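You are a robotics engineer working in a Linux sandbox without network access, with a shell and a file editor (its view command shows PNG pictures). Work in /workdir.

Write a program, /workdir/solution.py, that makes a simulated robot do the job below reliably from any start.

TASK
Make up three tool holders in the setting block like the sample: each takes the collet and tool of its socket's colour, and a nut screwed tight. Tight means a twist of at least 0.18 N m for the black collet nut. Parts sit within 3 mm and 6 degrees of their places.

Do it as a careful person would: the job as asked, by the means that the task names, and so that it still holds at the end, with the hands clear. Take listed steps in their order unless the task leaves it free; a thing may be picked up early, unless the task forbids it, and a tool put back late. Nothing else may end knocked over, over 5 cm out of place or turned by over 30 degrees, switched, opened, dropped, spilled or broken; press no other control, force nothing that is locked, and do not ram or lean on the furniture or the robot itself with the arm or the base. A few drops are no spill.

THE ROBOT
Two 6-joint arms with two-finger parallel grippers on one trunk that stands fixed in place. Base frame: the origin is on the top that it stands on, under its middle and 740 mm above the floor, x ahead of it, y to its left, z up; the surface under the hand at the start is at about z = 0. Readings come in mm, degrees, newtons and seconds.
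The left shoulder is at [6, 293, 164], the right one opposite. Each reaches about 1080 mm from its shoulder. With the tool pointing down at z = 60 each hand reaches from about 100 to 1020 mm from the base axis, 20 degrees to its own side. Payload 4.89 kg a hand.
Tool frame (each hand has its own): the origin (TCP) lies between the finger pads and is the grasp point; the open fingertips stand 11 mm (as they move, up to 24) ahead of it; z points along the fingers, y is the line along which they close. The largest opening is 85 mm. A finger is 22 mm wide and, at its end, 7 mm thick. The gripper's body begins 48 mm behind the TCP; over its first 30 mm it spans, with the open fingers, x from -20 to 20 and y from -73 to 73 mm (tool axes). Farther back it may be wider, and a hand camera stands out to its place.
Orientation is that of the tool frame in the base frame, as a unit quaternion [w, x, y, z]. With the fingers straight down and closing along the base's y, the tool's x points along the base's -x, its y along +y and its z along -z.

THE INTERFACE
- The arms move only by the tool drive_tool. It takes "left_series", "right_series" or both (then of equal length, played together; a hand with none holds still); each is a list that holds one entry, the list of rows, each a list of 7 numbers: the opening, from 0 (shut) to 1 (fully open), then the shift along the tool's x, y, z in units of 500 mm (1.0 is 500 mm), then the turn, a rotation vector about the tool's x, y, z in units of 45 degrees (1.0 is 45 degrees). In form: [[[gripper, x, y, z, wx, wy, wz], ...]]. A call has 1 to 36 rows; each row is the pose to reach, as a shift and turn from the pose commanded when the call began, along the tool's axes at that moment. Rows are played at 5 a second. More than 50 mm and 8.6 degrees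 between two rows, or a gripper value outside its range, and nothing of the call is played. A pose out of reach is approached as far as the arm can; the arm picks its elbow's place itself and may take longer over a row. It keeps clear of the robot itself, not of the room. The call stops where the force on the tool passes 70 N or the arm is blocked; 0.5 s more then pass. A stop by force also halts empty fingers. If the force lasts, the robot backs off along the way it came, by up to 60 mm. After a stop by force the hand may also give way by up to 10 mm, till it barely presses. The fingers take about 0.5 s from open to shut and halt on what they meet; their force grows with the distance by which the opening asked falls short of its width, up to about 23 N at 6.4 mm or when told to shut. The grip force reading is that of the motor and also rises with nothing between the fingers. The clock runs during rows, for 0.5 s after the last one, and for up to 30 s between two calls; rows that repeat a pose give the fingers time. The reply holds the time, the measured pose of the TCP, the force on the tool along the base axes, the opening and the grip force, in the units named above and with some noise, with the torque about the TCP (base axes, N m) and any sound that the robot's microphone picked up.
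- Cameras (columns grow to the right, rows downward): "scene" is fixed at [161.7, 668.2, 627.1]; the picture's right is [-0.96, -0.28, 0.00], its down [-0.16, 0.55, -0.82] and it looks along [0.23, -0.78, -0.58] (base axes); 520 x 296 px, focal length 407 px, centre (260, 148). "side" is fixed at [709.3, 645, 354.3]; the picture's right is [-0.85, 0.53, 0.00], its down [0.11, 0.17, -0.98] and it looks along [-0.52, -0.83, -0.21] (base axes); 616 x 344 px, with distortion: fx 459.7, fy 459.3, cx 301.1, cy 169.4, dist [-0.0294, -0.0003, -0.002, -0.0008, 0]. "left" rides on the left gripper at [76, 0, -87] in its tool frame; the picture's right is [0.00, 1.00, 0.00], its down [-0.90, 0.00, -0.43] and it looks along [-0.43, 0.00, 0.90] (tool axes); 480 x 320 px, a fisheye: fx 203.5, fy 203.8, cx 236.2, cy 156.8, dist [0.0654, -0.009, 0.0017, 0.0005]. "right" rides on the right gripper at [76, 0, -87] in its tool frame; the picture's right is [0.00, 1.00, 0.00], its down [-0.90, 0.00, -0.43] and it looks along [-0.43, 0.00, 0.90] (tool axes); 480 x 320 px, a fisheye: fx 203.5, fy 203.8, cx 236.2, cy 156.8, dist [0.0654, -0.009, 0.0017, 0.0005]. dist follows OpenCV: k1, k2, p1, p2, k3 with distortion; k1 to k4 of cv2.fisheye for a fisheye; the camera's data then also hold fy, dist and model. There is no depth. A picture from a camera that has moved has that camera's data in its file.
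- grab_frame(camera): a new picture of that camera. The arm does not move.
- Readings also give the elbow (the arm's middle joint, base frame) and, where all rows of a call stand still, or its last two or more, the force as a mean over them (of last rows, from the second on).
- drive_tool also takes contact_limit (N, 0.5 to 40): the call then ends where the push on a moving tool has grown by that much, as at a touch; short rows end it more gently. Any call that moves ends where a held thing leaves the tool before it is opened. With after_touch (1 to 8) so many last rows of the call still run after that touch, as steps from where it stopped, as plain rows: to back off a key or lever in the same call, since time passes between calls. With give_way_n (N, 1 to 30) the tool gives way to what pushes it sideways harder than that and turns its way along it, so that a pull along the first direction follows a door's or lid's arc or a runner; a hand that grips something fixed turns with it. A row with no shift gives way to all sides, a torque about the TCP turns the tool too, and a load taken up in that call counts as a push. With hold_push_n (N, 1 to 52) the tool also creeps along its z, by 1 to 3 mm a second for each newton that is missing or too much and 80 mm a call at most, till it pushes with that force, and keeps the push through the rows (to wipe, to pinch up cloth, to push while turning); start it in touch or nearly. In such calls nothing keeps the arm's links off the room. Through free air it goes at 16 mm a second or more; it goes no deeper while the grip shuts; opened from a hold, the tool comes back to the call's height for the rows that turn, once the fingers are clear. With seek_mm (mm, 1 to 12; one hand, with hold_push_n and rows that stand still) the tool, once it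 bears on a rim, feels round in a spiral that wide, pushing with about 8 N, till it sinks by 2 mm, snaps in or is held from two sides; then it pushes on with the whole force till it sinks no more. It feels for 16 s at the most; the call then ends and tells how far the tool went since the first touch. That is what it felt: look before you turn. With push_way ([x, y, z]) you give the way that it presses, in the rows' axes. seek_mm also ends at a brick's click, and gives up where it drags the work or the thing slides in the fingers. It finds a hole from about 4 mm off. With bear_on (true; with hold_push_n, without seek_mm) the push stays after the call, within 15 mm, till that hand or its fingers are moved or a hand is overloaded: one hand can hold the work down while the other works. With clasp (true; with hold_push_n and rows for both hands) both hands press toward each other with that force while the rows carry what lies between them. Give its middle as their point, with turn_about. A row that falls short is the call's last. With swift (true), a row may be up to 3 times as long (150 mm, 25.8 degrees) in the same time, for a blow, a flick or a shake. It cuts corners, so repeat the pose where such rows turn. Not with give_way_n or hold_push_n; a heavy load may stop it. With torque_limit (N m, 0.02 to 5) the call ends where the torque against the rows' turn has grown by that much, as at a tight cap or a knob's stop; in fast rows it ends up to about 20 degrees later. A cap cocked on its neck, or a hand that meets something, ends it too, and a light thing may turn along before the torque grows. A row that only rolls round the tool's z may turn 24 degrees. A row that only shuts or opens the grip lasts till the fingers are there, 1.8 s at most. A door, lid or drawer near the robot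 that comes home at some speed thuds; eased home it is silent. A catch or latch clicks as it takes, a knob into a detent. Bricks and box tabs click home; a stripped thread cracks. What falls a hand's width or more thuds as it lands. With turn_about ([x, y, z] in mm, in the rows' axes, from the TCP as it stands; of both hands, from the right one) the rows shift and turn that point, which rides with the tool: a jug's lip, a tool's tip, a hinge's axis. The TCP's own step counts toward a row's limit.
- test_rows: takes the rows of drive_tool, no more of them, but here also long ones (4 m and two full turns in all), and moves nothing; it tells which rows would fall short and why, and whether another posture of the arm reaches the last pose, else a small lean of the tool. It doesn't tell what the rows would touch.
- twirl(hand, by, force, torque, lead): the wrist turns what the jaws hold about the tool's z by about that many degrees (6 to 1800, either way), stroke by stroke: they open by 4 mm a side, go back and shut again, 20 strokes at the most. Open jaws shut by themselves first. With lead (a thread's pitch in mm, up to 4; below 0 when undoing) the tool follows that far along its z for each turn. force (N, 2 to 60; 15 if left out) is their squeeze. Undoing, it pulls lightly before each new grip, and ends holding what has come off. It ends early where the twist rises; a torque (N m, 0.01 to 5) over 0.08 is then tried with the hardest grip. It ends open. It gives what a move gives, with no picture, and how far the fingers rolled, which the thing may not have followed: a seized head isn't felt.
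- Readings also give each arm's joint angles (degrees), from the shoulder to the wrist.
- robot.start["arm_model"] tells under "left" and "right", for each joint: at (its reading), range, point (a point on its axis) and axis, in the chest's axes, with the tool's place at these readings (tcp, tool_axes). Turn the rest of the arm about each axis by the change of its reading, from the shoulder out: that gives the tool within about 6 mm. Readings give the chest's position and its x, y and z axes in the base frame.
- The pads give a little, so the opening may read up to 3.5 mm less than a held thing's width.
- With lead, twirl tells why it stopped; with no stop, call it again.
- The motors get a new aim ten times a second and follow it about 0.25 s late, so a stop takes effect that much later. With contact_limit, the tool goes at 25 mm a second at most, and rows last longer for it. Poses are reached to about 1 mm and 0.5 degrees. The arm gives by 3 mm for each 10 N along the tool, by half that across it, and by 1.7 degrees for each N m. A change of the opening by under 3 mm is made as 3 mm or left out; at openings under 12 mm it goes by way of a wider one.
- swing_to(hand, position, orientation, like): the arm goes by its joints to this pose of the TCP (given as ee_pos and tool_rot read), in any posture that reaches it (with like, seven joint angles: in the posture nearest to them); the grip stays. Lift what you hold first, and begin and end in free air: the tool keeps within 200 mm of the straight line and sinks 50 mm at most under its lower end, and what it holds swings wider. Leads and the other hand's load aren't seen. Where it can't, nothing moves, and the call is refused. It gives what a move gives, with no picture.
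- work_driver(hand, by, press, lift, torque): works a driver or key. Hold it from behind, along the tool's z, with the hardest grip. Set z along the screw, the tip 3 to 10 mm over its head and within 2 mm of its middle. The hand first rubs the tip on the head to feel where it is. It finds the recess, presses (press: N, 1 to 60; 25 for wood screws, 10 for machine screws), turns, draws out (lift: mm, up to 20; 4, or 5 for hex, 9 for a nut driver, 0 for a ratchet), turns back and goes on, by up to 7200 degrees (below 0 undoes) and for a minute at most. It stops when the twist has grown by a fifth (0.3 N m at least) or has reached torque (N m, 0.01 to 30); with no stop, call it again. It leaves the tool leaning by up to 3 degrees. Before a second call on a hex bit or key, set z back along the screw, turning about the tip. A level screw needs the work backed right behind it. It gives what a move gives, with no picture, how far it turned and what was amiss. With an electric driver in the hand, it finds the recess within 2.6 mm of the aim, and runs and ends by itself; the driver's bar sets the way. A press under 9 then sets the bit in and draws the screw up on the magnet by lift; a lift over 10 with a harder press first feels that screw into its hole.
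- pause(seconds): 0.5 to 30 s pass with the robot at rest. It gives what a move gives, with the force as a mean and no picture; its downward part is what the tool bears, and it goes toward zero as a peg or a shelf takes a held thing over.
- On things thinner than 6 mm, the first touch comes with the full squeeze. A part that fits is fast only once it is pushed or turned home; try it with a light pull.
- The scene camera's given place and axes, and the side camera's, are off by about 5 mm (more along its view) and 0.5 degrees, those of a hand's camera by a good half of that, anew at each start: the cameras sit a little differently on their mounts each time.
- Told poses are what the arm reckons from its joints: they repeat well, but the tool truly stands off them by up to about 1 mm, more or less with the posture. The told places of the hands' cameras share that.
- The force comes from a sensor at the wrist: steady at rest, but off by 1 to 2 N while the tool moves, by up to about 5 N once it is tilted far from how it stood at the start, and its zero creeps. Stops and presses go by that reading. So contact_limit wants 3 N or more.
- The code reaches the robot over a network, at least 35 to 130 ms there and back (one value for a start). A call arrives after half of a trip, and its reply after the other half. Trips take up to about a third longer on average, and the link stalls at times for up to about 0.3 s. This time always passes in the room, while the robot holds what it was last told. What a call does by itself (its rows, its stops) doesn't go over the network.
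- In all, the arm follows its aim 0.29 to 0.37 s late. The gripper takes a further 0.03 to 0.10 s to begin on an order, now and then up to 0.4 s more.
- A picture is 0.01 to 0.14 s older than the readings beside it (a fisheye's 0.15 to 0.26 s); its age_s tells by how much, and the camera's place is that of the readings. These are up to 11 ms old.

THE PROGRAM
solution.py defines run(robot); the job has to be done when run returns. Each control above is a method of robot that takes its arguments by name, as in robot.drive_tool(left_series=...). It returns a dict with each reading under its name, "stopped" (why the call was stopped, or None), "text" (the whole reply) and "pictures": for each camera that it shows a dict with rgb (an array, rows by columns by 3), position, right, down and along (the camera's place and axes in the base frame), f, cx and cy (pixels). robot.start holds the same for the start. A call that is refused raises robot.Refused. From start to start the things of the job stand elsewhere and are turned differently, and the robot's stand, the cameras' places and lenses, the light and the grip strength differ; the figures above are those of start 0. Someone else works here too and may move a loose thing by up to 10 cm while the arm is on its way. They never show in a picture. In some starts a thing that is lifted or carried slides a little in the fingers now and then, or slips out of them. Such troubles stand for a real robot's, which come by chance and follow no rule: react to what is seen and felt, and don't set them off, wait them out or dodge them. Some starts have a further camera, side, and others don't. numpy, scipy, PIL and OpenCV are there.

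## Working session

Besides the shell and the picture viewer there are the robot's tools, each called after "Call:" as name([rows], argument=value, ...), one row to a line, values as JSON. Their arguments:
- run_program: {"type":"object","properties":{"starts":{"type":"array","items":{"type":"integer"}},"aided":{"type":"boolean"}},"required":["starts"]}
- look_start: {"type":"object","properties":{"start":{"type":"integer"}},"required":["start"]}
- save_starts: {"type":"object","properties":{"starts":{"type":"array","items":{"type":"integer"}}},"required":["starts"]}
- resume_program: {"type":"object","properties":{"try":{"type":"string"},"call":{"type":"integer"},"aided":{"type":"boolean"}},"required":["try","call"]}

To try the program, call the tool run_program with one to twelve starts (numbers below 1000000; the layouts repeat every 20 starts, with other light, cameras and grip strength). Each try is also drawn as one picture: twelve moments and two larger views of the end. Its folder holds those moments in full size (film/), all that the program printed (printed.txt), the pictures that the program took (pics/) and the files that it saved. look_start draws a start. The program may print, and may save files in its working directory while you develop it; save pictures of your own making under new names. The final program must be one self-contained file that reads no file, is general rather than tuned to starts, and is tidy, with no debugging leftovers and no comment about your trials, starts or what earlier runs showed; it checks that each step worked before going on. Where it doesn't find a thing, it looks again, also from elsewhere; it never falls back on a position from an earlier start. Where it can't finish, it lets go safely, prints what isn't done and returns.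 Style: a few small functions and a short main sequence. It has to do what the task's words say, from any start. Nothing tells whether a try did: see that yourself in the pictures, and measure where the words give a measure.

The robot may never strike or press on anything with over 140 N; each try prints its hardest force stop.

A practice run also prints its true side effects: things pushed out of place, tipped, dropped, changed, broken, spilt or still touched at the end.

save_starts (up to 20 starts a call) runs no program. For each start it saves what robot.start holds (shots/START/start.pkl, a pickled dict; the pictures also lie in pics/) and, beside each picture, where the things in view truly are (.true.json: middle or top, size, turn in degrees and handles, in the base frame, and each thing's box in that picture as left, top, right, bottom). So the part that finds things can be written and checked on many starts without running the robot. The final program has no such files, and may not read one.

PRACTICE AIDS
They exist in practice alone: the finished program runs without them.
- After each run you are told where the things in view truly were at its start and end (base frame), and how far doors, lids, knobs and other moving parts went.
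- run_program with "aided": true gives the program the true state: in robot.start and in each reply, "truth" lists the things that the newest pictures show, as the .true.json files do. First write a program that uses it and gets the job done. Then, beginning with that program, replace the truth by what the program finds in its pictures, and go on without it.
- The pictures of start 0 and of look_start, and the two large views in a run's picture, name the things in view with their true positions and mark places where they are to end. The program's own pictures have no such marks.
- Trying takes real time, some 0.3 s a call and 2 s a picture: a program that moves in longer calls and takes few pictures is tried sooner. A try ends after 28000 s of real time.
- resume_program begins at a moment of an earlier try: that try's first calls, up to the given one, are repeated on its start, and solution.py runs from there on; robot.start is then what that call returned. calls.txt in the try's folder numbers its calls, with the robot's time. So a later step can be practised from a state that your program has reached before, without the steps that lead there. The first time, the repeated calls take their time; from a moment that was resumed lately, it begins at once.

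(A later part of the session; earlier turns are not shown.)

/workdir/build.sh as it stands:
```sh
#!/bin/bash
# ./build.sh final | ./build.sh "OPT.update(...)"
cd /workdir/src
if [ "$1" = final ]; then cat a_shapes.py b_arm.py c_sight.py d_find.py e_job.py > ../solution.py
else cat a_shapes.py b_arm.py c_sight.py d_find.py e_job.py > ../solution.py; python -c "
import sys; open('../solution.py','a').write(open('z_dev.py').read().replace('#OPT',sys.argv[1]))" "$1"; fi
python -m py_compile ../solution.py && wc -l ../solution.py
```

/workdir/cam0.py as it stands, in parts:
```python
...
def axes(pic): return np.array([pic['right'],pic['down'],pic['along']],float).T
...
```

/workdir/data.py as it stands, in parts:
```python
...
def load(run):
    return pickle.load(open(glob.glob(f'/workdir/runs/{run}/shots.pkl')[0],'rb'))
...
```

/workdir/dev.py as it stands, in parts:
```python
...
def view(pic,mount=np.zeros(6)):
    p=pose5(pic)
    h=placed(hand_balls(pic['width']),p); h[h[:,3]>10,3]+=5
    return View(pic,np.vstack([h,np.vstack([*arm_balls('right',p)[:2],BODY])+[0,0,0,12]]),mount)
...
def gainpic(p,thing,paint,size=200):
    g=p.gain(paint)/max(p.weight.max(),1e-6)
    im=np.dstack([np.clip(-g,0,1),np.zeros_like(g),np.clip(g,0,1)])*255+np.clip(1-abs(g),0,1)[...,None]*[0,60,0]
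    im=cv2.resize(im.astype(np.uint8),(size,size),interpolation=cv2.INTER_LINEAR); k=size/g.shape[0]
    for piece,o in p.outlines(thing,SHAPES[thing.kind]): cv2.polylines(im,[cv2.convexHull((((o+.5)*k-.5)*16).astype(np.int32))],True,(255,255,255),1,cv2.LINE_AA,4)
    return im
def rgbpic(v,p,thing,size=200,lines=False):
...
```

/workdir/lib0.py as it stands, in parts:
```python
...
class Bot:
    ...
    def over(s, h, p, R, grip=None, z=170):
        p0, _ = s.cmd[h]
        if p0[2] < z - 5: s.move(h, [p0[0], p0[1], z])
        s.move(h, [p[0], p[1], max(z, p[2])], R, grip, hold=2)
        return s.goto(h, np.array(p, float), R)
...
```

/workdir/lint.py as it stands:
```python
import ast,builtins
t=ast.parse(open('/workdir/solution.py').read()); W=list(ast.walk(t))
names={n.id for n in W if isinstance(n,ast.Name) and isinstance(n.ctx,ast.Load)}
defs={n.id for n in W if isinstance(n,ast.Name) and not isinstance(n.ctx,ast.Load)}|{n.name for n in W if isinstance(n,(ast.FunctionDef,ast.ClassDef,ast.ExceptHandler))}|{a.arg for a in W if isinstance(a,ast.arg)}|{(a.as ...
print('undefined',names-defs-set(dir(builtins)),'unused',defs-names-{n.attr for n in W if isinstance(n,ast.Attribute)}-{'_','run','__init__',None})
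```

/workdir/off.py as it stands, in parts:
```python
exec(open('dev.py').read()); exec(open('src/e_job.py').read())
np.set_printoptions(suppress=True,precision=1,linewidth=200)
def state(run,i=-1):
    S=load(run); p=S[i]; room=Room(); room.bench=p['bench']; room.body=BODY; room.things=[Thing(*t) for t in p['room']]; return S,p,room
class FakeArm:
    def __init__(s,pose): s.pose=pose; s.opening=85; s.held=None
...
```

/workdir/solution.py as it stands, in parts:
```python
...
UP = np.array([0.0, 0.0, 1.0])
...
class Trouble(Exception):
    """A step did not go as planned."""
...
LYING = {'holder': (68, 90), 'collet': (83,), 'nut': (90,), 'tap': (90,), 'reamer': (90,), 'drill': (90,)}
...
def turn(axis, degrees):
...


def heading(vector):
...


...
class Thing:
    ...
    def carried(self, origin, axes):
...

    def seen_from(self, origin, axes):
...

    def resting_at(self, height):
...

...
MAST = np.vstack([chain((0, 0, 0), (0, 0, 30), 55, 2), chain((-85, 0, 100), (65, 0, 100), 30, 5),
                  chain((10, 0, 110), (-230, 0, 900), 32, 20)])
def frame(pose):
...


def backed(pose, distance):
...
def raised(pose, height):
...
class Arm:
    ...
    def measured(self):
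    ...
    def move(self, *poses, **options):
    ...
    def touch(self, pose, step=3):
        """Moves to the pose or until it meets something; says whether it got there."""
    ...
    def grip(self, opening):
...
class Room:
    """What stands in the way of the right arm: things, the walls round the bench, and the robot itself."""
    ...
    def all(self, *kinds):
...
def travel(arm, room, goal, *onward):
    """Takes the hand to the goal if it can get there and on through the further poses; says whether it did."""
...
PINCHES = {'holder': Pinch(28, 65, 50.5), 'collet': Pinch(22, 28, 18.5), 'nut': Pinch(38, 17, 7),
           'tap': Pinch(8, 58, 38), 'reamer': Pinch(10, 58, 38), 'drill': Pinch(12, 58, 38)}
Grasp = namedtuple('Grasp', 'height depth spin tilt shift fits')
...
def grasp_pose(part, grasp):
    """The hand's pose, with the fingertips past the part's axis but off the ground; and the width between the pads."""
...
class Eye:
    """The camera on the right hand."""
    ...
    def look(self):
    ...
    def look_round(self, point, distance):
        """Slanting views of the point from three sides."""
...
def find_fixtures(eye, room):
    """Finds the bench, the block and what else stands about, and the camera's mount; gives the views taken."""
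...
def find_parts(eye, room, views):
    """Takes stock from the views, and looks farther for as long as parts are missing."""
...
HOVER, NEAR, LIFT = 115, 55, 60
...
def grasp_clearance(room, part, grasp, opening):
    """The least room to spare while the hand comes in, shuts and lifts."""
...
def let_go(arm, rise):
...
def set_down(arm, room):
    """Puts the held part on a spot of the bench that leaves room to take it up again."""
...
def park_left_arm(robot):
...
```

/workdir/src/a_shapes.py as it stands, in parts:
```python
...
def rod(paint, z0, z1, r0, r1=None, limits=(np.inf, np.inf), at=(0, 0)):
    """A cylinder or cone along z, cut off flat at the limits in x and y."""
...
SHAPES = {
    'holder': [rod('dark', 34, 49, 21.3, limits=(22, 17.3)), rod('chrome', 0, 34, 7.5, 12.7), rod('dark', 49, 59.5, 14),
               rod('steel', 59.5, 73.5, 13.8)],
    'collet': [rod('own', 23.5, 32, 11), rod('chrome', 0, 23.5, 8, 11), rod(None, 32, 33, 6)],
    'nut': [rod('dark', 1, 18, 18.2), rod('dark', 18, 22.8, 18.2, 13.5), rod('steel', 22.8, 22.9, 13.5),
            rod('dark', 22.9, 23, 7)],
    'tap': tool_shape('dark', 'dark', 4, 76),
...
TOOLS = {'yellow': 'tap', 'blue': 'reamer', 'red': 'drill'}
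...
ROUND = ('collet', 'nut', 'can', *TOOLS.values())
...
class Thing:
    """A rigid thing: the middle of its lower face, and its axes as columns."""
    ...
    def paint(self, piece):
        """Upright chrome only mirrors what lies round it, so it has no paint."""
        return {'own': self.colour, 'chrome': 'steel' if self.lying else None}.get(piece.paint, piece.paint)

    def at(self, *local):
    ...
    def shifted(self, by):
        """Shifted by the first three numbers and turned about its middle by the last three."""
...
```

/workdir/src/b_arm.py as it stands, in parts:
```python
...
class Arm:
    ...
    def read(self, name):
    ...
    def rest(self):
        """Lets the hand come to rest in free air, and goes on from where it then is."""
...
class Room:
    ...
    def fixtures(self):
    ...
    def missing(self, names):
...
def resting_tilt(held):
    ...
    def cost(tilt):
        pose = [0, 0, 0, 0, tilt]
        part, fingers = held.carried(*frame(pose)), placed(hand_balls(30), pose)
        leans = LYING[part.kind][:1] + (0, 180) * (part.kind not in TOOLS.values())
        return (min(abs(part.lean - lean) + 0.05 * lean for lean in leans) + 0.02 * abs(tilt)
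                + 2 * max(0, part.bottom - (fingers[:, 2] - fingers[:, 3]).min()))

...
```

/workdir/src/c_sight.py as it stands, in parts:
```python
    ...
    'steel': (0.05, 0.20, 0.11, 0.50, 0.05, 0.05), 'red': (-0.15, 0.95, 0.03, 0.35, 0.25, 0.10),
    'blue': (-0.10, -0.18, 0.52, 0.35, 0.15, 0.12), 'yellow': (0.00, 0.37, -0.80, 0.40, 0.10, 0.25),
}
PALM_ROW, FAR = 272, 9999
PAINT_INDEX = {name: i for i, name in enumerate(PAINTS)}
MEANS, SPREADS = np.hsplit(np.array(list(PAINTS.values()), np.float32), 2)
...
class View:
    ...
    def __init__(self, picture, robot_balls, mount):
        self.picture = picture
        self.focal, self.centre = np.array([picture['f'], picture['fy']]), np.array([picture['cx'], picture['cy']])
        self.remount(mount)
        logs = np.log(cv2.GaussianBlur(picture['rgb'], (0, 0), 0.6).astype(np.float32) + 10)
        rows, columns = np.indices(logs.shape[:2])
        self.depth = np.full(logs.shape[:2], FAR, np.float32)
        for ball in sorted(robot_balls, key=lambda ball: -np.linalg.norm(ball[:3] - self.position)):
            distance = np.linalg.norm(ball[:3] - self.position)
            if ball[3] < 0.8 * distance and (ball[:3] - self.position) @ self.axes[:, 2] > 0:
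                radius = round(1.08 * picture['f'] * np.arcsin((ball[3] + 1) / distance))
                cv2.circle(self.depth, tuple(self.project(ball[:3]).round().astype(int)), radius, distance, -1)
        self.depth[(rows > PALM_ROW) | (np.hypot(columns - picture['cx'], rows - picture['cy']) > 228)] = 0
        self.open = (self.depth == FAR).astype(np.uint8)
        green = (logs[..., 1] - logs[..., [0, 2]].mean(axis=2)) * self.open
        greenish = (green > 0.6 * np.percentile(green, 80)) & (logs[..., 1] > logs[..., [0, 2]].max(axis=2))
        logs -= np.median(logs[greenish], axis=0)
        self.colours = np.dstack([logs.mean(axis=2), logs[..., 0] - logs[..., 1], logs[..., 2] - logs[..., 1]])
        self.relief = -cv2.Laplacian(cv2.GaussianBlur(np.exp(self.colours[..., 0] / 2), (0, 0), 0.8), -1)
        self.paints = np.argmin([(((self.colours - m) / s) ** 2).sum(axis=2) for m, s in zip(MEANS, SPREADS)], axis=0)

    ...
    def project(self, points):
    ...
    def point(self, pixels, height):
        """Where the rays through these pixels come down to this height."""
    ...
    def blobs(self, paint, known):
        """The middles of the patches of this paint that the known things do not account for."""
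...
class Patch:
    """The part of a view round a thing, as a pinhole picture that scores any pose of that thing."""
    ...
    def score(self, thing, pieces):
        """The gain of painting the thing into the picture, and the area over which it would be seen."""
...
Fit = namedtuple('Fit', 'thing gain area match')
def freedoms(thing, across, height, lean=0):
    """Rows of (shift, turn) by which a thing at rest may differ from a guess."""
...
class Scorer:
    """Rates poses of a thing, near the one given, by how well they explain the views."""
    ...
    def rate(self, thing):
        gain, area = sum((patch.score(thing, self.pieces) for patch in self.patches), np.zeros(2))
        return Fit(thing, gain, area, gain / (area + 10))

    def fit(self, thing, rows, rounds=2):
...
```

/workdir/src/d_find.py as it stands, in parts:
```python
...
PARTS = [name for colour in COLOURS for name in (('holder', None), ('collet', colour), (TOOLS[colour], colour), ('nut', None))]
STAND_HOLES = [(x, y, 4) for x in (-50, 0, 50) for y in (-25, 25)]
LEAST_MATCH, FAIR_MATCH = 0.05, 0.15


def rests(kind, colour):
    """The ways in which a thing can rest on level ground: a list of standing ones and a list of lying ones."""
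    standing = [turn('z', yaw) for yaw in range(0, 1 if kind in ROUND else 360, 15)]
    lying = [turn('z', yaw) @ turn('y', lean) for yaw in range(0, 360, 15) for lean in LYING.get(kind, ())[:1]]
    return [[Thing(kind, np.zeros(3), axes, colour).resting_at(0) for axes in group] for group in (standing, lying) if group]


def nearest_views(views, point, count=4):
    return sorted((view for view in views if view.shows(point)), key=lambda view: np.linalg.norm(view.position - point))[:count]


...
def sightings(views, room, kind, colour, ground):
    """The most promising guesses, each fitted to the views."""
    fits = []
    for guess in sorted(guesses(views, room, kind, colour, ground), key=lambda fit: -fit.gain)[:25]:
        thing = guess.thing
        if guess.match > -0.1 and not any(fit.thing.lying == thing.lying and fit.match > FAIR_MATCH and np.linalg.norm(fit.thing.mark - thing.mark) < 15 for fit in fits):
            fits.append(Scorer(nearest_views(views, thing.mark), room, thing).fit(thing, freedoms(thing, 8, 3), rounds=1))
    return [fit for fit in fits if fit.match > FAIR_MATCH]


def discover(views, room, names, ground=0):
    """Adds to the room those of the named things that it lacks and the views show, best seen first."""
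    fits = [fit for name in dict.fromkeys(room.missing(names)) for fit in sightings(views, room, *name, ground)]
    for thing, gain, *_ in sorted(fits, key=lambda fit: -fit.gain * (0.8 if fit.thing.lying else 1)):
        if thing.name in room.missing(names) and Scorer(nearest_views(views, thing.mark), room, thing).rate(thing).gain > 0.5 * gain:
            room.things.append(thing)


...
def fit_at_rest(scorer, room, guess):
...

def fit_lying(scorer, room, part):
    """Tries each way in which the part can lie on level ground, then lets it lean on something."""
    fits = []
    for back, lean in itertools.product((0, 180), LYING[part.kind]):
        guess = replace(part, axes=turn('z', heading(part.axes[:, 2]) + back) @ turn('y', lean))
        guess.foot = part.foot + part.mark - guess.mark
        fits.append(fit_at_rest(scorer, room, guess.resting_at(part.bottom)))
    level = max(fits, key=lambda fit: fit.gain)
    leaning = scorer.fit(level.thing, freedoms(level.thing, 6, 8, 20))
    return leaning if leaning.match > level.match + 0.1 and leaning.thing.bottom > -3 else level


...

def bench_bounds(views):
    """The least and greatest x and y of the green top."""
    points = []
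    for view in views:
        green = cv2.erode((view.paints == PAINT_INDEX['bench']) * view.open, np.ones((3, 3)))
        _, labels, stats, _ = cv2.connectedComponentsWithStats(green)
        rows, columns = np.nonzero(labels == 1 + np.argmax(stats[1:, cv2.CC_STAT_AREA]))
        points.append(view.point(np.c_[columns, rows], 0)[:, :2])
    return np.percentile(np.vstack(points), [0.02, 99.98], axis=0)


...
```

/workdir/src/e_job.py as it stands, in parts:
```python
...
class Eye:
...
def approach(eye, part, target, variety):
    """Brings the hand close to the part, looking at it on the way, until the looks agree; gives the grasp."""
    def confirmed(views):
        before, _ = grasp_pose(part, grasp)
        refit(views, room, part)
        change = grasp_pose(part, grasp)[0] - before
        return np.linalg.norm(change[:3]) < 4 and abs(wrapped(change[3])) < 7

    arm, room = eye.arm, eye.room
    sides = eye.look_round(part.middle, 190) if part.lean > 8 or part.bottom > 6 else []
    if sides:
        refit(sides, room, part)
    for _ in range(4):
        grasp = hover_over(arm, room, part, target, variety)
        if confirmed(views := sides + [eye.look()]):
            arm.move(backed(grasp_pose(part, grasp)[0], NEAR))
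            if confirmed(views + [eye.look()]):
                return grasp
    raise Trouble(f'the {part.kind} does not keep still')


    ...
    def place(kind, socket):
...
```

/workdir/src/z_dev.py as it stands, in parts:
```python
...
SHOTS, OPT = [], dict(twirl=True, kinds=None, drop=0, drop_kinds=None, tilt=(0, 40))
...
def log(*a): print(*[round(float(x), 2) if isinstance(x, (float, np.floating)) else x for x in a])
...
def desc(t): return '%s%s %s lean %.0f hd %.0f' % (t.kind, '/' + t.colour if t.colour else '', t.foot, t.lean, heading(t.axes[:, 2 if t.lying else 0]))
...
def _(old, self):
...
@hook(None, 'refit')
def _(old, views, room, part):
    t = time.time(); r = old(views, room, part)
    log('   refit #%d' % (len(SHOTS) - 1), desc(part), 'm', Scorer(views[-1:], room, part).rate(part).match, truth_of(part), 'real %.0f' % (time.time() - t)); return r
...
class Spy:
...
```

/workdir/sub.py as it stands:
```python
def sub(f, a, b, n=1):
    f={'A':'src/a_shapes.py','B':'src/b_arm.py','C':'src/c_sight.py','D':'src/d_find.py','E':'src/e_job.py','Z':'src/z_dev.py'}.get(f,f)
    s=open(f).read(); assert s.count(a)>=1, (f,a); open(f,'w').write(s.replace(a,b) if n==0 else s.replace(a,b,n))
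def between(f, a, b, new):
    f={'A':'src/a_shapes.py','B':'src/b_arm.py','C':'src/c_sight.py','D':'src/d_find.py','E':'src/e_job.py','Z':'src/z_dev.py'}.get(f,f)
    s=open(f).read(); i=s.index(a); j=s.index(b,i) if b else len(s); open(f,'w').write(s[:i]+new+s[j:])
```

```bash
cd /workdir; cat > x4.py <<'E'

def quarter(eye, part, lean):
    arm, room = eye.arm, eye.room
    global resting_tilt
    gs = [Grasp(PINCHES[part.kind].height if part.lean < 8 else part.length / 2 + 4, 5, spin, -48, 0, False) for spin in ((0,) if part.lying else range(0, 360, 30))]
    for g in gs:
        pose, width = grasp_pose(part, g); arm.opening = width + 20
        if grasp_clearance(room, part, g, arm.opening) > 3 and travel(arm, room, backed(pose, HOVER), pose, raised(pose, LIFT)): break
    else: raise Trouble('no grasp')
    room.things.remove(part); arm.move(backed(pose, 30)); arm.touch(pose, step=5); log('grip', arm.grip(0)); arm.held = held = part.seen_from(*arm.measured()); arm.move(raised(arm.pose, LIFT))
    resting_tilt = lambda held: min(range(-60, 61), key=lambda t: abs(held.carried(*frame([0, 0, 0, 0, t])).lean - lean))
    set_down(arm, room)
    part = held.carried(*frame(raised(arm.pose, -LIFT)))
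    part = replace(part, axes=turn('z', heading(part.axes[:, 2])) @ turn('y', lean)).resting_at(0); room.things.append(part)
    log('NOW', desc(part), len(SHOTS))
    eye.look_round(part.middle, 260); eye.look_round(part.middle, 190)
    arm.opening = 56
    if travel(arm, room, np.r_[part.middle + 125 * UP, arm.pose[3], 0]):
        eye.look(); arm.move(raised(arm.pose, -55)); eye.look()
    return part

def job(robot):
    arm, room = Arm(robot, 'right'), Room(); eye = Eye(arm, room)
    room.body = np.vstack([MAST, park_left_arm(robot)])
    find_parts(eye, room, find_fixtures(eye, room))
    for kind in ('nut', 'collet', 'holder'):
        try:
            part = min((t for t in room.all(kind) if not t.lying), key=lambda t: np.linalg.norm(t.foot - [450, -250, 0]))
            quarter(eye, quarter(eye, part, LYING[kind][0] if kind != 'holder' else 90), 180)
        except Trouble as t: log('TROUBLE', t); let_go(arm, 60)

def run(robot):
    sys.stdout = open('log.txt', 'w', buffering=1)
    try: job(Spy(robot))
    except Exception: print('CRASH', traceback.format_exc())
    pickle.dump(SHOTS, open('shots.pkl', 'wb'))
E
./build.sh "" ; cat x4.py >> solution.py
```

```text
1326 ../solution.py
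```

Call:
run_program(starts=[262,267,271,274,278], aided=true)

```text
start 262: the program ran to its end; ended at 351 s after 269 calls; force stops 0; side effects: none; picture: runs/022_start262/film.png
truly, at the start (base frame, mm): tool holder middle [154.0, 144.0, 37.0], turned 75.0 degrees; red collet middle [524.0, -354.0, 17.0], turned 36.0 degrees; red-banded drill middle [371.0, -412.0, 48.0], turned -93.0 degrees; tool holder middle [320.0, 9.0, 37.0], turned 58.0 degrees; blue collet middle [458.0, -76.0, 17.0], turned 136.0 degrees; blue-banded reamer middle [368.0, -462.0, 45.0], turned -93.0 degrees; tool holder middle [244.0, -50.0, 37.0], turned -46.0 degrees; yellow collet middle [368.0, -256.0, 17.0], turned -159.0 degrees; yellow-banded tap middle [374.0, -362.0, 42.0], turned -93.0 degrees; black collet nut middle [437.0, -226.0, 12.0], turned -162.0 degrees; black collet nut middle [408.0, 142.0, 12.0], turned -163.0 degrees; black collet nut middle [131.0, -306.0, 12.0], turned 94.0 degrees; lid middle [660.0, 370.0, 153.0], turned -90.0 degrees; finished sample chuck middle [570.0, -130.0, 82.0], turned -90.0 degrees; penetrating oil can middle [660.0, 370.0, 81.0], turned -90.0 degrees; holder rack middle [330.0, 140.0, 20.0], turned -90.0 degrees
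truly, at the end (base frame, mm): tool holder middle [154.0, 144.0, 37.0], turned 75.0 degrees; red collet middle [524.0, -354.0, 17.0], turned 36.0 degrees; red-banded drill middle [371.0, -412.0, 48.0], turned -93.0 degrees; tool holder middle [320.0, 9.0, 37.0], turned 58.0 degrees; blue collet middle [458.0, -76.0, 17.0], turned 136.0 degrees; blue-banded reamer middle [368.0, -462.0, 45.0], turned -93.0 degrees; tool holder middle [572.0, 93.0, 21.0], turned -49.0 degrees; yellow collet middle [509.0, -485.0, 17.0], turned 129.0 degrees; yellow-banded tap middle [374.0, -362.0, 42.0], turned -93.0 degrees; black collet nut middle [457.0, -216.0, 18.0], turned -151.0 degrees; black collet nut middle [408.0, 142.0, 12.0], turned -163.0 degrees; black collet nut middle [131.0, -306.0, 12.0], turned 94.0 degrees; finished sample chuck middle [570.0, -130.0, 82.0], turned -90.0 degrees; holder rack middle [330.0, 140.0, 20.0], turned -90.0 degrees; lid middle [660.0, 370.0, 153.0], turned -90.0 degrees; penetrating oil can middle [660.0, 370.0, 81.0], turned -90.0 degrees

start 267: the program ran to its end; ended at 280 s after 215 calls; force stops 0; side effects: none; picture: runs/022_start267/film.png
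truly, at the start (base frame, mm): tool holder middle [414.0, 91.0, 37.0], turned -62.0 degrees; red collet middle [420.0, -211.0, 17.0], turned -49.0 degrees; red-banded drill middle [327.0, -369.0, 48.0], turned -71.0 degrees; tool holder middle [247.0, -24.0, 37.0], turned -74.0 degrees; blue collet middle [411.0, -375.0, 17.0], turned -13.0 degrees; blue-banded reamer middle [343.0, -416.0, 45.0], turned -71.0 degrees; tool holder middle [235.0, 243.0, 37.0], turned -22.0 degrees; yellow collet middle [443.0, -418.0, 17.0], turned -74.0 degrees; yellow-banded tap middle [311.0, -321.0, 42.0], turned -71.0 degrees; black collet nut middle [226.0, -179.0, 12.0], turned 149.0 degrees; black collet nut middle [393.0, -86.0, 12.0], turned 72.0 degrees; black collet nut middle [535.0, -466.0, 12.0], turned -120.0 degrees; lid middle [660.0, 370.0, 153.0], turned -90.0 degrees; finished sample chuck middle [570.0, -130.0, 82.0], turned -90.0 degrees; penetrating oil can middle [660.0, 370.0, 81.0], turned -90.0 degrees; holder rack middle [330.0, 140.0, 20.0], turned -90.0 degrees
truly, at the end (base frame, mm):

start 271: the program ran to its end; ended at 416 s after 308 calls; force stops 0; side effects: none; picture: runs/022_start271/film.png
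truly, at the start (base frame, mm): tool holder middle [139.0, 108.0, 37.0], turned 57.0 degrees; red collet middle [210.0, -380.0, 17.0], turned -1.0 degrees; red-banded drill middle [338.0, -468.0, 48.0], turned -78.0 degrees; tool holder middle [238.0, -169.0, 37.0], turned 70.0 degrees; blue collet middle [400.0, -348.0, 17.0], turned 116.0 degrees; blue-banded reamer middle [348.0, -517.0, 45.0], turned -78.0 degrees; tool holder middle [441.0, -9.0, 37.0], turned -153.0 degrees; yellow collet middle [220.0, -109.0, 17.0], turned 39.0 degrees; yellow-banded tap middle [328.0, -419.0, 42.0], turned -78.0 degrees; black collet nut middle [442.0, -91.0, 12.0], turned -70.0 degrees; black collet nut middle [374.0, -169.0, 12.0], turned 105.0 degrees; black collet nut middle [449.0, -159.0, 12.0], turned 171.0 degrees; lid middle [660.0, 320.0, 153.0], turned -90.0 degrees; penetrating oil can middle [660.0, 320.0, 81.0], turned -90.0 degrees; finished sample chuck middle [570.0, -180.0, 82.0], turned -90.0 degrees; holder rack middle [330.0, 90.0, 20.0], turned -90.0 degrees
truly, at the end (base frame, mm): tool holder middle [139.0, 108.0, 37.0], turned 57.0 degrees; red collet middle [210.0, -380.0, 17.0], turned -1.0 degrees; red-banded drill middle [338.0, -468.0, 48.0], turned -78.0 degrees; tool holder middle [483.0, 183.0, 22.0], turned 31.0 degrees; blue collet middle [540.0, -375.0, 10.0], turned -64.0 degrees; blue-banded reamer middle [348.0, -517.0, 45.0], turned -78.0 degrees; tool holder middle [441.0, -9.0, 37.0], turned -153.0 degrees; yellow collet middle [220.0, -109.0, 17.0], turned 39.0 degrees; yellow-banded tap middle [328.0, -419.0, 42.0], turned -78.0 degrees; black collet nut middle [442.0, -91.0, 12.0], turned -70.0 degrees; black collet nut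 middle [374.0, -169.0, 12.0], turned 105.0 degrees; black collet nut middle [494.0, -339.0, 12.0], turned 45.0 degrees; holder rack middle [330.0, 90.0, 20.0], turned -90.0 degrees; lid middle [660.0, 320.0, 153.0], turned -90.0 degrees; penetrating oil can middle [660.0, 320.0, 81.0], turned -90.0 degrees; finished sample chuck middle [570.0, -180.0, 82.0], turned -90.0 degrees

start 274: the program ran to its end; ended at 267 s after 222 calls; force stops 0; side effects: none; picture: runs/022_start274/film.png
truly, at the start (base frame, mm): tool holder middle [512.0, 76.0, 37.0], turned -9.0 degrees; red collet middle [405.0, -213.0, 17.0], turned -119.0 degrees; red-banded drill middle [334.0, -362.0, 48.0], turned -85.0 degrees; tool holder middle [405.0, 197.0, 37.0], turned -165.0 degrees; blue collet middle [167.0, -162.0, 17.0], turned 149.0 degrees; blue-banded reamer middle [338.0, -411.0, 45.0], turned -85.0 degrees; tool holder middle [177.0, 255.0, 37.0], turned 149.0 degrees; yellow collet middle [383.0, -140.0, 17.0], turned -48.0 degrees; yellow-banded tap middle [329.0, -312.0, 42.0], turned -85.0 degrees; black collet nut middle [160.0, -85.0, 12.0], turned -37.0 degrees; black collet nut middle [339.0, -197.0, 12.0], turned 119.0 degrees; black collet nut middle [346.0, -2.0, 12.0], turned -176.0 degrees; lid middle [610.0, 370.0, 153.0], turned -90.0 degrees; finished sample chuck middle [520.0, -130.0, 82.0], turned -90.0 degrees; penetrating oil can middle [610.0, 370.0, 81.0], turned -90.0 degrees; holder rack middle [280.0, 140.0, 20.0], turned -90.0 degrees
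truly, at the end (base frame, mm): tool holder middle [510.0, 106.0, 22.0], turned 150.0 degrees; red collet middle [536.0, -282.0, 10.0], turned -113.0 degrees; red-banded drill middle [334.0, -362.0, 48.0], turned -85.0 degrees; tool holder middle [405.0, 197.0, 37.0], turned -165.0 degrees; blue collet middle [167.0, -162.0, 17.0], turned 149.0 degrees; blue-banded reamer middle [338.0, -411.0, 45.0], turned -85.0 degrees; tool holder middle [177.0, 255.0, 37.0], turned 149.0 degrees; yellow collet middle [383.0, -140.0, 17.0], turned -48.0 degrees; yellow-banded tap middle [329.0, -312.0, 42.0], turned -85.0 degrees; black collet nut middle [160.0, -85.0, 12.0], turned -37.0 degrees; black collet nut middle [433.0, -296.0, 18.0], turned -88.0 degrees; black collet nut middle [346.0, -2.0, 12.0], turned -176.0 degrees; lid middle [610.0, 370.0, 153.0], turned -90.0 degrees; penetrating oil can middle [610.0, 370.0, 81.0], turned -90.0 degrees; holder rack middle [280.0, 140.0, 20.0], turned -90.0 degrees; finished sample chuck middle [520.0, -130.0, 82.0], turned -90.0 degrees

start 278: the program ran to its end; ended at 263 s after 208 calls; force stops 0; side effects: none; picture: runs/022_start278/film.png
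truly, at the start (base frame, mm): tool holder middle [448.0, 319.0, 37.0], turned 81.0 degrees; red collet middle [91.0, -266.0, 17.0], turned -5.0 degrees; red-banded drill middle [435.0, -349.0, 48.0], turned -91.0 degrees; tool holder middle [177.0, -54.0, 37.0], turned 58.0 degrees; blue collet middle [434.0, -230.0, 17.0], turned 140.0 degrees; blue-banded reamer middle [434.0, -399.0, 45.0], turned -91.0 degrees; tool holder middle [251.0, 151.0, 37.0], turned 13.0 degrees; yellow collet middle [297.0, -284.0, 17.0], turned -147.0 degrees; yellow-banded tap middle [435.0, -299.0, 42.0], turned -91.0 degrees; black collet nut middle [176.0, 28.0, 12.0], turned -20.0 degrees; black collet nut middle [531.0, 184.0, 12.0], turned -111.0 degrees; black collet nut middle [404.0, -42.0, 12.0], turned 25.0 degrees; lid middle [660.0, 420.0, 153.0], turned -90.0 degrees; finished sample chuck middle [570.0, -80.0, 82.0], turned -90.0 degrees; penetrating oil can middle [660.0, 420.0, 81.0], turned -90.0 degrees; tool stand middle [410.0, -349.0, 11.0], turned -91.0 degrees
truly, at the end (base frame, mm): tool holder middle [448.0, 319.0, 37.0], turned 81.0 degrees; red collet middle [91.0, -266.0, 17.0], turned -5.0 degrees; red-banded drill middle [435.0, -349.0, 48.0], turned -91.0 degrees; tool holder middle [149.0, -341.0, 21.0], turned 99.0 degrees; blue collet middle [558.0, -228.0, 10.0], turned 149.0 degrees; blue-banded reamer middle [434.0, -399.0, 45.0], turned -91.0 degrees; tool holder middle [251.0, 151.0, 37.0], turned 13.0 degrees; yellow collet middle [297.0, -284.0, 17.0], turned -147.0 degrees; yellow-banded tap middle [435.0, -299.0, 42.0], turned -91.0 degrees; black collet nut middle [176.0, 28.0, 12.0], turned -20.0 degrees; black collet nut middle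 [531.0, 184.0, 12.0], turned -111.0 degrees; black collet nut middle [456.0, -65.0, 18.0], turned 30.0 degrees; tool stand middle [410.0, -349.0, 11.0], turned -91.0 degrees; finished sample chuck middle [570.0, -80.0, 82.0], turned -90.0 degrees
```

```bash
cd /workdir; for s in 262 267 271 274 278; do echo == $s; grep -v "^FIX\|new\|STOCK\|SET DOWN" runs/022_start$s/log.txt | cut -c1-150 | sed 's/the force on the tool changed by as much//' ; done
```

```text
== 262
grip 36.4
   STOP  at [449.1 -201.7 33.4 -240.1 42.0] aim [450.0 -200.0 29.5 -240.0 42.0] F [-1.3 1.6 1.0] w 36.4 t 129.
NOW nut [465.0 -226.2 18.2] lean 90 hd 120 11
TROUBLE no grasp
grip 21.6
   STOP  at [499.3 -449.6 27.9 -60.3 34.7] aim [500.0 -450.0 23.6 -60.0 35.0] F [0.6 -0.4 0.0] w 21.6 t 188.9 
NOW collet/yellow [480.1 -415.4 8.1] lean 83 hd -60 19
grip 22.0
   STOP  at [500.0 -499.6 25.9 -120.1 48.9] aim [500.0 -500.0 20.9 -120.0 49.0] F [0.2 -0.5 -0.7] w 21.6 t 246
NOW collet/yellow [508.4 -485.9 33.0] lean 180 hd 102 27
grip 27.4
   STOP  at [548.6 50.4 41.5 -119.9 42.1] aim [550.0 50.0 31.0 -120.0 42.0] F [0.2 -0.3 -3.1] w 26.6 t 311.2 c
NOW holder [587.8 117.9 21.3] lean 90 hd -120 35
TROUBLE no grasp
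== 267
TROUBLE no grasp
grip 21.6
   STOP  at [450.0 -249.9 27.3 -240.1 34.9] aim [450.0 -250.0 22.7 -240.0 35.0] F [-0.1 0.0 0.4] w 21.6 t 124.
NOW collet/red [469.8 -282.9 8.1] lean 83 hd 120 11
TROUBLE no grasp
grip 27.4
   STOP  at [549.7 51.2 34.3 -60.2 42.1] aim [550.0 50.0 29.8 -60.0 42.0] F [0.6 0.2 -1.9] w 27.4 t 188.8 call
NOW holder [510.5 118.7 21.3] lean 90 hd -60 19
grip 43.9
   STOP  at [549.9 99.8 50.7 -60.2 42.1] aim [550.0 100.0 42.4 -60.0 42.0] F [0.7 0.1 -1.1] w 43.9 t 242.2 cal
NOW holder [543.6 110.3 73.5] lean 180 hd -28 27
== 271
grip 37.2
   STOP  at [500.0 -299.3 31.9 -59.8 42.1] aim [500.0 -300.0 27.8 -60.0 42.0] F [2.1 0.8 -1.5] w 36.4 t 132.8 
NOW nut [484.7 -273.6 18.2] lean 90 hd -60 11
grip 36.4
   STOP  at [500.0 -349.4 24.6 -60.1 42.0] aim [500.0 -350.0 17.5 -60.0 42.0] F [0.3 0.2 2.4] w 36.4 t 191.5 c
NOW nut [494.4 -338.5 23.0] lean 180 hd 138 19
grip 22.0
   STOP  at [500.8 -450.1 28.1 -120.0 35.0] aim [500.0 -450.0 22.9 -120.0 35.0] F [0.2 1.0 0.4] w 22.0 t 250.6
NOW collet/blue [519.9 -416.7 8.1] lean 83 hd -120 27
grip 0.0
   STOP  at [500.6 -449.8 24.2 -0.2 49.3] aim [500.0 -450.0 20.9 0.0 49.0] F [0.4 -0.9 1.3] w 0.0 t 309.1 call
NOW collet/blue [484.9 -450.0 33.0] lean 180 hd -14 35
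grip 27.6
   STOP  at [501.3 149.8 40.7 -60.1 42.0] aim [500.0 150.0 31.5 -60.0 42.0] F [1.5 1.8 -1.9] w 26.7 t 373.4 ca
NOW holder [461.9 216.0 21.3] lean 90 hd -60 43
TROUBLE no grasp
== 274
grip 37.6
   STOP  at [450.1 -299.4 33.0 -0.0 41.9] aim [450.0 -300.0 28.3 0.0 42.0] F [-2.2 -0.5 -2.8] w 37.6 t 118.6 c
NOW nut [420.4 -299.2 18.2] lean 90 hd -0 11
TROUBLE no grasp
grip 22.0
   STOP  at [550.7 -300.6 28.4 -60.1 34.8] aim [550.0 -300.0 23.2 -60.0 35.0] F [-1.6 0.0 -1.4] w 22.0 t 174.7
NOW collet/red [530.7 -267.1 8.1] lean 83 hd -60 19
TROUBLE no grasp
grip 27.6
   STOP  at [500.7 100.2 73.8 -119.7 41.9] aim [500.0 100.0 30.8 -120.0 42.0] F [-0.2 0.0 -3.4] w 26.8 t 231.8
NOW holder [539.2 167.3 21.3] lean 90 hd -120 27
TROUBLE no grasp
== 278
grip 37.2
   STOP  at [449.8 -48.4 32.3 -240.1 41.6] aim [450.0 -50.0 26.3 -240.0 42.0] F [0.0 0.4 0.2] w 37.2 t 116.0 c
NOW nut [465.0 -73.3 18.2] lean 90 hd 120 11
TROUBLE no grasp
grip 21.6
   STOP  at [550.1 -250.2 26.7 -120.0 34.9] aim [550.0 -250.0 23.4 -120.0 35.0] F [-0.6 1.7 2.8] w 21.6 t 171.
NOW collet/blue [569.5 -216.6 8.1] lean 83 hd -120 19
TROUBLE no grasp
grip 27.9
NOW holder [121.1 -350.6 21.3] lean 90 hd 0 27
TROUBLE no grasp
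```

```bash
cd /workdir; cat > q25.py <<'E'
exec(open('off.py').read())
rows=[]
for run,idx,kind in (('022_start271',(19,20,22,23,25,26),'nut'),('022_start271',(11,12,14,15,17,18),'nut'),('022_start262',(27,28,30,31,33,34),'collet'),('020_start253',(3,6,9,10,57,58),'nut')):
    ims=[]
    for i in idx:
        S,p,room=state(run,i); v=view(p,p['mount'])
        if i<11: room=state(run,57)[2]
        part=max(room.all(kind),key=lambda t:t.lean) if run[:3]=='022' else min(room.all(kind),key=lambda t:np.linalg.norm(t.foot-[161,119,0]))
        pa=Patch(v,room,part,8); ims.append(rgbpic(v,pa,part,180))
    rows.append(np.hstack(ims))
cv2.imwrite('v/a.png',np.vstack(rows))
E
python q25.py
```

```text
(no output)
```

View /workdir/v/a.png

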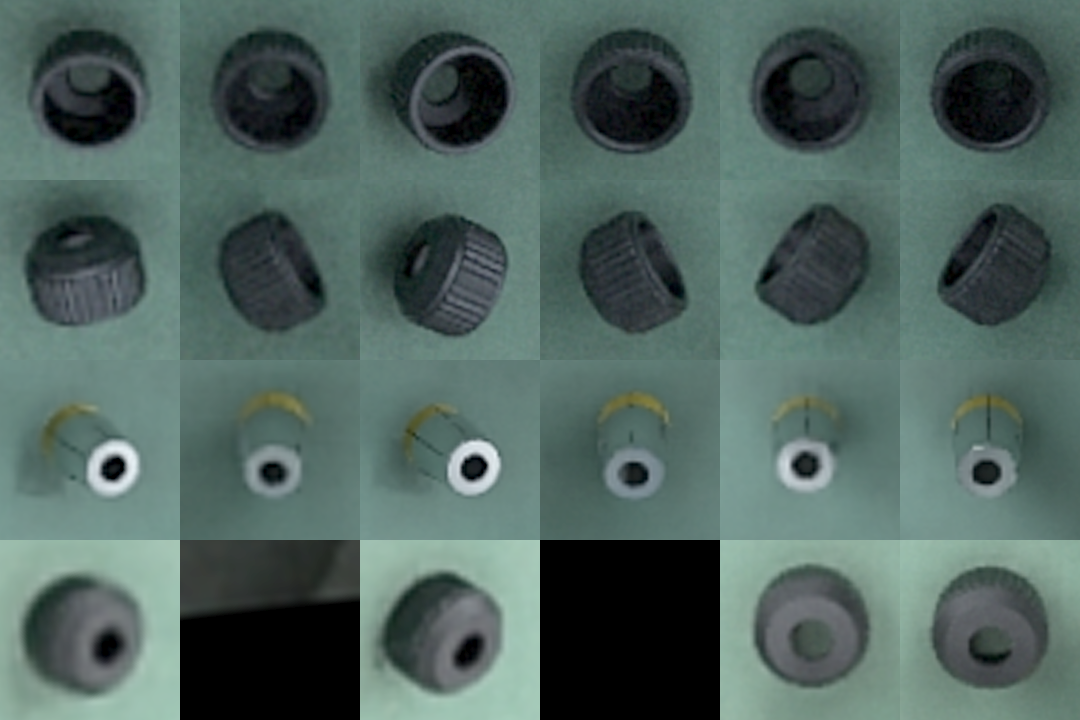

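```bash
cd /workdir; cat > q26.py <<'E'
exec(open('off.py').read())
import collections
D=collections.defaultdict(list)
for run in sorted(glob.glob('runs/019_*')+glob.glob('runs/020_*')):
    run=run[5:]; S=load(run)
    for i,p in enumerate(S[:-1]):
        if p['tag']=='put' and S[i+1]['fitted']>p['fitted']:
            room=Room(); room.bench=p['bench']; room.things=[Thing(*t) for t in p['room']]
            t=Thing(*S[i+1]['room'][-1]); D[t.kind].append(Scorer([view(p,p['mount'])],room,t).rate(t).match)
    i=[i for i,p in enumerate(S) if p['tag']=='approach'][0]; p=S[i]; room=Room(); room.bench=p['bench']; room.things=[Thing(*t) for t in p['room']]
    V=[view(q,p['mount']) for q in S[:12]]
    for t in room.fixtures(): D[t.kind].append(Scorer(nearest_views(V,t.mark),room,t).rate(t).match)
for k in D: print(k,len(D[k]),np.percentile(D[k],[0,10,50,100]).round(2).tolist())
S,p,room=state('022_start271',25); v=view(p,p['mount']); part=max(room.all('nut'),key=lambda t:t.lean)
for pt in ([0,0,0],[5,0,0],[0,5,0],[-5,0,0],[0,-5,0]):
    c,r=v.project(part.at(*pt)).round().astype(int); print((v.colours[r,c]*100).round())
E
python q26.py
```

```text
holder 62 [0.22, 0.27, 0.43, 0.56]
socket 72 [0.44, 0.48, 0.55, 0.67]
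tab 48 [0.37, 0.44, 0.57, 0.69]
stand 24 [0.77, 0.79, 0.83, 0.91]
rack 24 [0.68, 0.76, 0.85, 0.89]
sample 24 [0.49, 0.5, 0.53, 0.6]
collet 47 [0.28, 0.35, 0.46, 0.59]
tap 14 [0.39, 0.43, 0.52, 0.9]
nut 25 [0.29, 0.33, 0.41, 0.56]
reamer 12 [0.12, 0.29, 0.38, 0.52]
drill 11 [0.24, 0.26, 0.29, 0.33]
can 3 [0.39, 0.39, 0.39, 0.52]
[-131.   26.   19.]
[-185.   20.    8.]
[-107.    3.    0.]
[-97.  25.  24.]
[-131.   26.   19.]
```

```bash
cd /workdir; cat > /tmp/ed.py <<'E'
exec(open('sub.py').read())
sub('A', """rod(None, 32, 33, 6)],
    'nut': [rod('dark', 1, 18, 18.2), rod('dark', 18, 22.8, 18.2, 13.5), rod('steel', 22.8, 22.9, 13.5),
            rod('dark', 22.9, 23, 7)],""", """rod(None, 32, 33, 6), rod('steel', 0, 0.1, 8)],
    'nut': [rod('dark', 1, 18, 18.2), rod('dark', 18, 22.8, 18.2, 13.5), rod('glossy', 22.8, 22.9, 13.5),
            rod('dark', 22.9, 23, 7), rod('hollow', 0.9, 1, 14)],""")
sub('A', """        \"\"\"Upright chrome only mirrors what lies round it, so it has no paint.\"\"\"
        return {'own': self.colour, 'chrome': 'steel' if self.lying else None}.get(piece.paint, piece.paint)""",
"""        \"\"\"Shiny faces are bright where they mirror the ceiling; upright chrome mirrors what lies round it, and has no paint.\"\"\"
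        chrome, glossy = ('steel', 'dark') if self.lying else (None, 'steel')
        return {'own': self.colour, 'chrome': chrome, 'glossy': glossy}.get(piece.paint, piece.paint)""")
sub('C', """0.40, 0.10, 0.25),
}""", """0.40, 0.10, 0.25),
    'hollow': (-1.40, 0.20, 0.15, 0.40, 0.08, 0.08),
}""")
sub('C', "for m, s in zip(MEANS, SPREADS)]", "for m, s in zip(MEANS[:-1], SPREADS)]")
sub('C', """        return Fit(thing, gain, area, gain / (area + 10))""", """        faint = thing.kind == 'reamer' and not thing.lying
        return Fit(thing, gain, area, gain / (area + 10) + 0.12 * (faint and gain > 0))""")
sub('D', "LEAST_MATCH, FAIR_MATCH = 0.05, 0.15", "LEAST_MATCH, FAIR_MATCH = 0.16, 0.23")
between('D', "def rests", "def nearest_views", '''def rest_leans(kind):
    return (0, *LYING.get(kind, ()), *[180] * (kind in ('holder', 'collet', 'nut')))


def rests(kind, colour):
    """The ways in which a thing can rest on level ground: for each lean, a list of it in all its turns."""
    return [[Thing(kind, np.zeros(3), turn('z', yaw) @ turn('y', lean), colour).resting_at(0)
             for yaw in range(0, 360 if lean % 180 or kind not in ROUND else 1, 15)] for lean in rest_leans(kind)]


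def merit(fit):
    """The gain, less a share for a thing that would have had to fall over."""
    return fit.gain * (0.8 if fit.thing.lean > 45 else 1)


''')
sub('D', "fit.thing.lying == thing.lying and", "abs(fit.thing.lean - thing.lean) < 45 and")
sub('D', "key=lambda fit: -fit.gain * (0.8 if fit.thing.lying else 1)):", "key=merit, reverse=True):")
between('D', "def fit_lying", "def bench_bounds", '''def postures(scorer, part):
    """Yields the part as it is thought to lie, and in each way in which it could rest in that place."""
    yield part
    for group in rests(part.kind, part.colour):
        things = [replace(rest, foot=rest.foot + [*(part.mark - rest.mark)[:2], part.bottom]) for rest in group]
        best = max(map(scorer.rate, things), key=merit).thing
        yield from [best] + [best.shifted(np.array([0.0, 0, 0, 0, 0, 180]))] * bool(best.lying)


def fit_fallen(scorer, room, part):
    """Tries each way in which the part can rest on level ground, then lets it lean on something."""
    level = max((fit_at_rest(scorer, room, guess) for guess in postures(scorer, part)), key=merit)
    leaning = scorer.fit(level.thing, freedoms(level.thing, 6, 8, 20))
    return leaning if leaning.match > level.match + 0.1 and leaning.thing.bottom > -3 else level


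def refit(views, room, part, fit=fit_at_rest):
    """Corrects the part's pose from close views."""
    found = fit(Scorer(views, room, part, 25), room, part)
    if found.match < LEAST_MATCH or Scorer(views[-1:], room, part).rate(found.thing).match < 0:
        room.things.remove(part)
        raise Trouble(f'the {part.kind} is not where it was')
    part.foot, part.axes = found.thing.foot, found.thing.axes


''')
sub('E', "refit(sides, room, part)", "refit(sides, room, part, fit_fallen)")
sub('B', "        leans = LYING[part.kind][:1] + (0, 180) * (part.kind not in TOOLS.values())\n", "        leans = LYING[part.kind] if part.kind in TOOLS.values() else (0, LYING[part.kind][0], 180)\n")
sub('D', '''def rest_leans(kind):
    return (0, *LYING.get(kind, ()), *[180] * (kind in ('holder', 'collet', 'nut')))


''', '')
sub('D', '''all its turns."""
''', '''all its turns."""
    leans = (0, *LYING.get(kind, ()), *[180] * (kind in ('holder', 'collet', 'nut')))
''')
sub('D', "for lean in rest_leans(kind)]", "for lean in leans]")
sub('Z', "def _(old, views, room, part):\n    t = time.time(); r = old(views, room, part)", "def _(old, views, room, part, *a):\n    t = time.time(); r = old(views, room, part, *a)")
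E
python /tmp/ed.py; ./build.sh final; python lint.py
cat > q27.py <<'E'
exec(open('off.py').read())
def truth_near(p,t):
    key={'holder':'tool holder','nut':'nut'}.get(t.kind,t.kind); c=[x for x in p['truth'] if key in x['name']]
    x=min(c,key=lambda x:np.linalg.norm(x['centre']-t.middle)); return (t.middle-x['centre']).round(1),x['tilt'],x['yaw']
def d(t): return '%s %s lean %.0f hd %.0f'%(t.kind,t.foot,t.lean,t.bearing)
for run,i0,kind in [('022_start271',19,'nut'),('022_start271',11,'nut'),('022_start262',11,'nut'),('022_start274',11,'nut'),('022_start278',11,'nut'),('022_start262',27,'collet'),('022_start262',19,'collet'),('022_start278',19,'collet'),('022_start262',35,'holder'),('022_start267',19,'holder'),('022_start267',27,'holder'),('022_start278',27,'holder')]:
    S,p,room=state(run,i0); old=room.things.pop(); V=[view(q,p['mount']) for q in S[i0:i0+8]]; n=len(room.things); t0=time.time()
    discover(V[:3],room,room.missing(PARTS)[:0]+PARTS); t1=time.time()
    if len(room.things)==n: print(run,i0,'NOT FOUND',d(old),truth_near(S[i0],old)); continue
    part=room.things[-1]; print(run,i0,'was',d(old)[-16:],'| found',d(part),'%.2f'%Scorer(V[:3],room,part).rate(part).match,end=' | ')
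    sc=Scorer(V[3:6],room,part,25); F=[fit_at_rest(sc,room,g) for g in postures(sc,part)]
    try: refit(V[3:6],room,part,fit_fallen)
    except Trouble as e: print(e); continue
    print(d(part),truth_near(S[i0+4],part),'%.0f %.0f s'%(t1-t0,time.time()-t1)); print('        ',[(round(f.thing.lean),round(f.thing.bearing),round(float(f.gain))) for f in F])
E
python q27.py
```

```text
1237 ../solution.py
undefined set() unused set()
022_start271 19 was  ] lean 180 hd 0 | found nut [ 494.5 -338.3   21.9] lean 180 hd 0 0.56 | nut [ 494.5 -337.9   23. ] lean 180 hd 0 (array([ 0.5,  1.1, -0.5]), 180, 45.0) 1 1 s
         [(180, 0, 2169), (0, 0, 1221), (90, 44, 1479), (90, -137, 1537), (180, 0, 2169)]
022_start271 11 was ] lean 90 hd -60 | found nut [ 486.6 -273.5   17.8] lean 90 hd -61 0.69 | nut [ 486.7 -273.3   18.2] lean 90 hd -60 (array([0.4, 0.7, 0.2]), 92, 30.0) 1 1 s
         [(90, -60, 2246), (0, 0, 929), (90, -60, 2246), (90, 119, 2090), (180, 0, 1167)]
022_start262 11 was ] lean 90 hd 120 | found nut [ 462.4 -225.3   17.9] lean 90 hd 120 0.70 | nut [ 462.4 -225.3   18.2] lean 90 hd 119 (array([-0.2,  0.7,  0.2]), 92, -151.0) 1 1 s
         [(90, 119, 2115), (0, 0, 778), (90, 119, 2113), (90, -61, 1976), (180, 0, 1062)]
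022_start274 11 was 2] lean 90 hd -0 | found nut [ 420.6 -294.2   18.1] lean 90 hd -0 0.65 | nut [ 420.2 -294.1   18.2] lean 90 hd -1 (array([-1.3,  1.7,  0.2]), 92, -88.0) 1 1 s
         [(90, -1, 2114), (0, 0, 937), (90, 0, 2112), (90, 179, 1911), (180, 0, 968)]
022_start278 11 was ] lean 90 hd 120 | found nut [461.1 -75.6  17.8] lean 90 hd 121 0.69 | nut [461.2 -75.4  18.2] lean 90 hd 122 (array([-0.9, -0.6,  0.2]), 92, 30.0) 1 1 s
         [(90, 122, 1942), (0, 0, 835), (90, 122, 1943), (90, -54, 1731), (180, 0, 846)]
022_start262 27 NOT FOUND collet [ 508.4 -485.9   33. ] lean 180 hd 0 (array([-0.6, -0.9, -0.5]), 180, 129.0)
022_start262 19 was ] lean 83 hd -60 | found collet [ 482.  -414.6    8.3] lean 83 hd -56 0.38 | collet [ 483.1 -413.8    8.1] lean 83 hd -59 (array([-0.4,  1.2,  0.1]), 83, -144.0) 0 1 s
         [(83, -59, 886), (0, 0, -118), (83, -59, 887), (83, 107, -97), (180, 0, -98)]
022_start278 19 was  lean 83 hd -120 | found collet [ 566.2 -215.8    7.7] lean 83 hd -124 0.44 | collet [ 566.  -215.8    8.1] lean 83 hd -124 (array([-1.2, -1.4,  0.1]), 83, 149.0) 0 1 s
         [(83, -124, 957), (0, 0, -195), (83, -124, 959), (83, 77, -198), (180, 0, -139)]
022_start262 35 was  lean 90 hd -120 | found holder [588.3 123.4   6.8] lean 68 hd -120 0.40 | holder [589.2 123.2   6.9] lean 68 hd -121 (array([-0.3,  0.8, -0.6]), 67, -49.0) 2 1 s
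         [(68, -121, 2610), (0, 0, 380), (69, -122, 2602), (70, 65, 1650), (90, -115, 1921), (98, 65, 2012), (180, 0, 938)]
022_start267 19 was ] lean 90 hd -60 | found holder [506.  115.   18.8] lean 90 hd -58 0.40 | holder [506.2 114.8  18.5] lean 90 hd -58 (array([ 0.7, -0.3,  0.2]), 90, -149.0) 2 1 s
         [(90, -58, 2696), (0, 0, -683), (69, -56, 2311), (70, 119, 1893), (90, -58, 2737), (94, 121, 2427), (180, 0, 538)]
022_start267 27 was 5] lean 180 hd 0 | found holder [544.  110.9  74.1] lean 180 hd 0 0.65 | Traceback (most recent call last):
  File "/workdir/q27.py", line 14, in <module>
    print(d(part),truth_near(S[i0+4],part),'%.0f %.0f s'%(t1-t0,time.time()-t1)); print('        ',[(round(f.thing.lean),round(f.thing.bearing),round(float(f.gain))) for f in F])
                  ~~~~~~~~~~^^^^^^^^^^^^^^
  File "/workdir/q27.py", line 4, in truth_near
    x=min(c,key=lambda x:np.linalg.norm(x['centre']-t.middle)); return (t.middle-x['centre']).round(1),x['tilt'],x['yaw']
ValueError: min() iterable argument is empty
```

```bash
cd /workdir; cat > q28.py <<'E'
exec(open('off.py').read())
S,p,room=state('022_start262',27); old=room.things.pop(); V=[view(q,p['mount']) for q in S[27:35]]
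for v in V[:6]: print([ (v.point(b,5)-old.foot).round().tolist() for b in v.blobs('yellow',room.things)[:4]])
for W in (V[:3],V[3:6],V[6:]):
    sc=Scorer(W,room,old); f=fit_at_rest(sc,room,old); print(f.thing.foot,f[1:],[ (pc.paint,sum(pa.score(f.thing,[pc]) for pa in sc.patches).round().tolist()) for pc in SHAPES['collet']])
    print([(round(f.thing.lean),round(f.thing.bearing),round(float(f.gain))) for f in [fit_at_rest(sc,room,g) for g in postures(sc,old)]])
ims=[]
for v in V[:7]:
    pa=Patch(v,room,old,5); ims+= [np.vstack([rgbpic(v,pa,old,160,True),gainpic(pa,old,'yellow',160)])]
cv2.imwrite('v/a.png',np.hstack(ims))
E
python q28.py
```

```text
[[-2.0, -7.0, -28.0]]
[[-8.0, 6.0, -28.0]]
[[7.0, 8.0, -28.0]]
[[-3.0, -7.0, -28.0]]
[[-8.0, 6.0, -28.0]]
[[7.0, 8.0, -28.0]]
[ 508.3 -484.4   33. ] (np.float64(221.37744903564453), np.float64(492.5556182861328), np.float64(0.4405033810797078)) [('own', [-361.0, 721.0]), ('chrome', [0.0, 0.0]), (None, [0.0, 0.0]), ('steel', [233.0, 367.0])]
[(180, 0, 221), (0, 0, -356), (83, -112, -374), (83, 55, -372), (180, 0, 221)]
[ 508.2 -484.4   33. ] (np.float64(376.2747039794922), np.float64(917.8486633300781), np.float64(0.4055345649031065)) [('own', [-643.0, 1301.0]), ('chrome', [0.0, 0.0]), (None, [0.0, 0.0]), ('steel', [357.0, 701.0])]
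[(180, 0, 376), (0, 0, -710), (83, -78, -773), (83, 84, -802), (180, 0, 377)]
[ 508.5 -484.5   33. ] (np.float64(239.9343719482422), np.float64(574.4356994628906), np.float64(0.4105402393603731)) [('own', [-393.0, 820.0]), ('chrome', [0.0, 0.0]), (None, [0.0, 0.0]), ('steel', [240.0, 463.0])]
[(180, 0, 240), (0, 0, -352), (83, 23, -212), (83, -145, -348), (180, 0, 240)]
```

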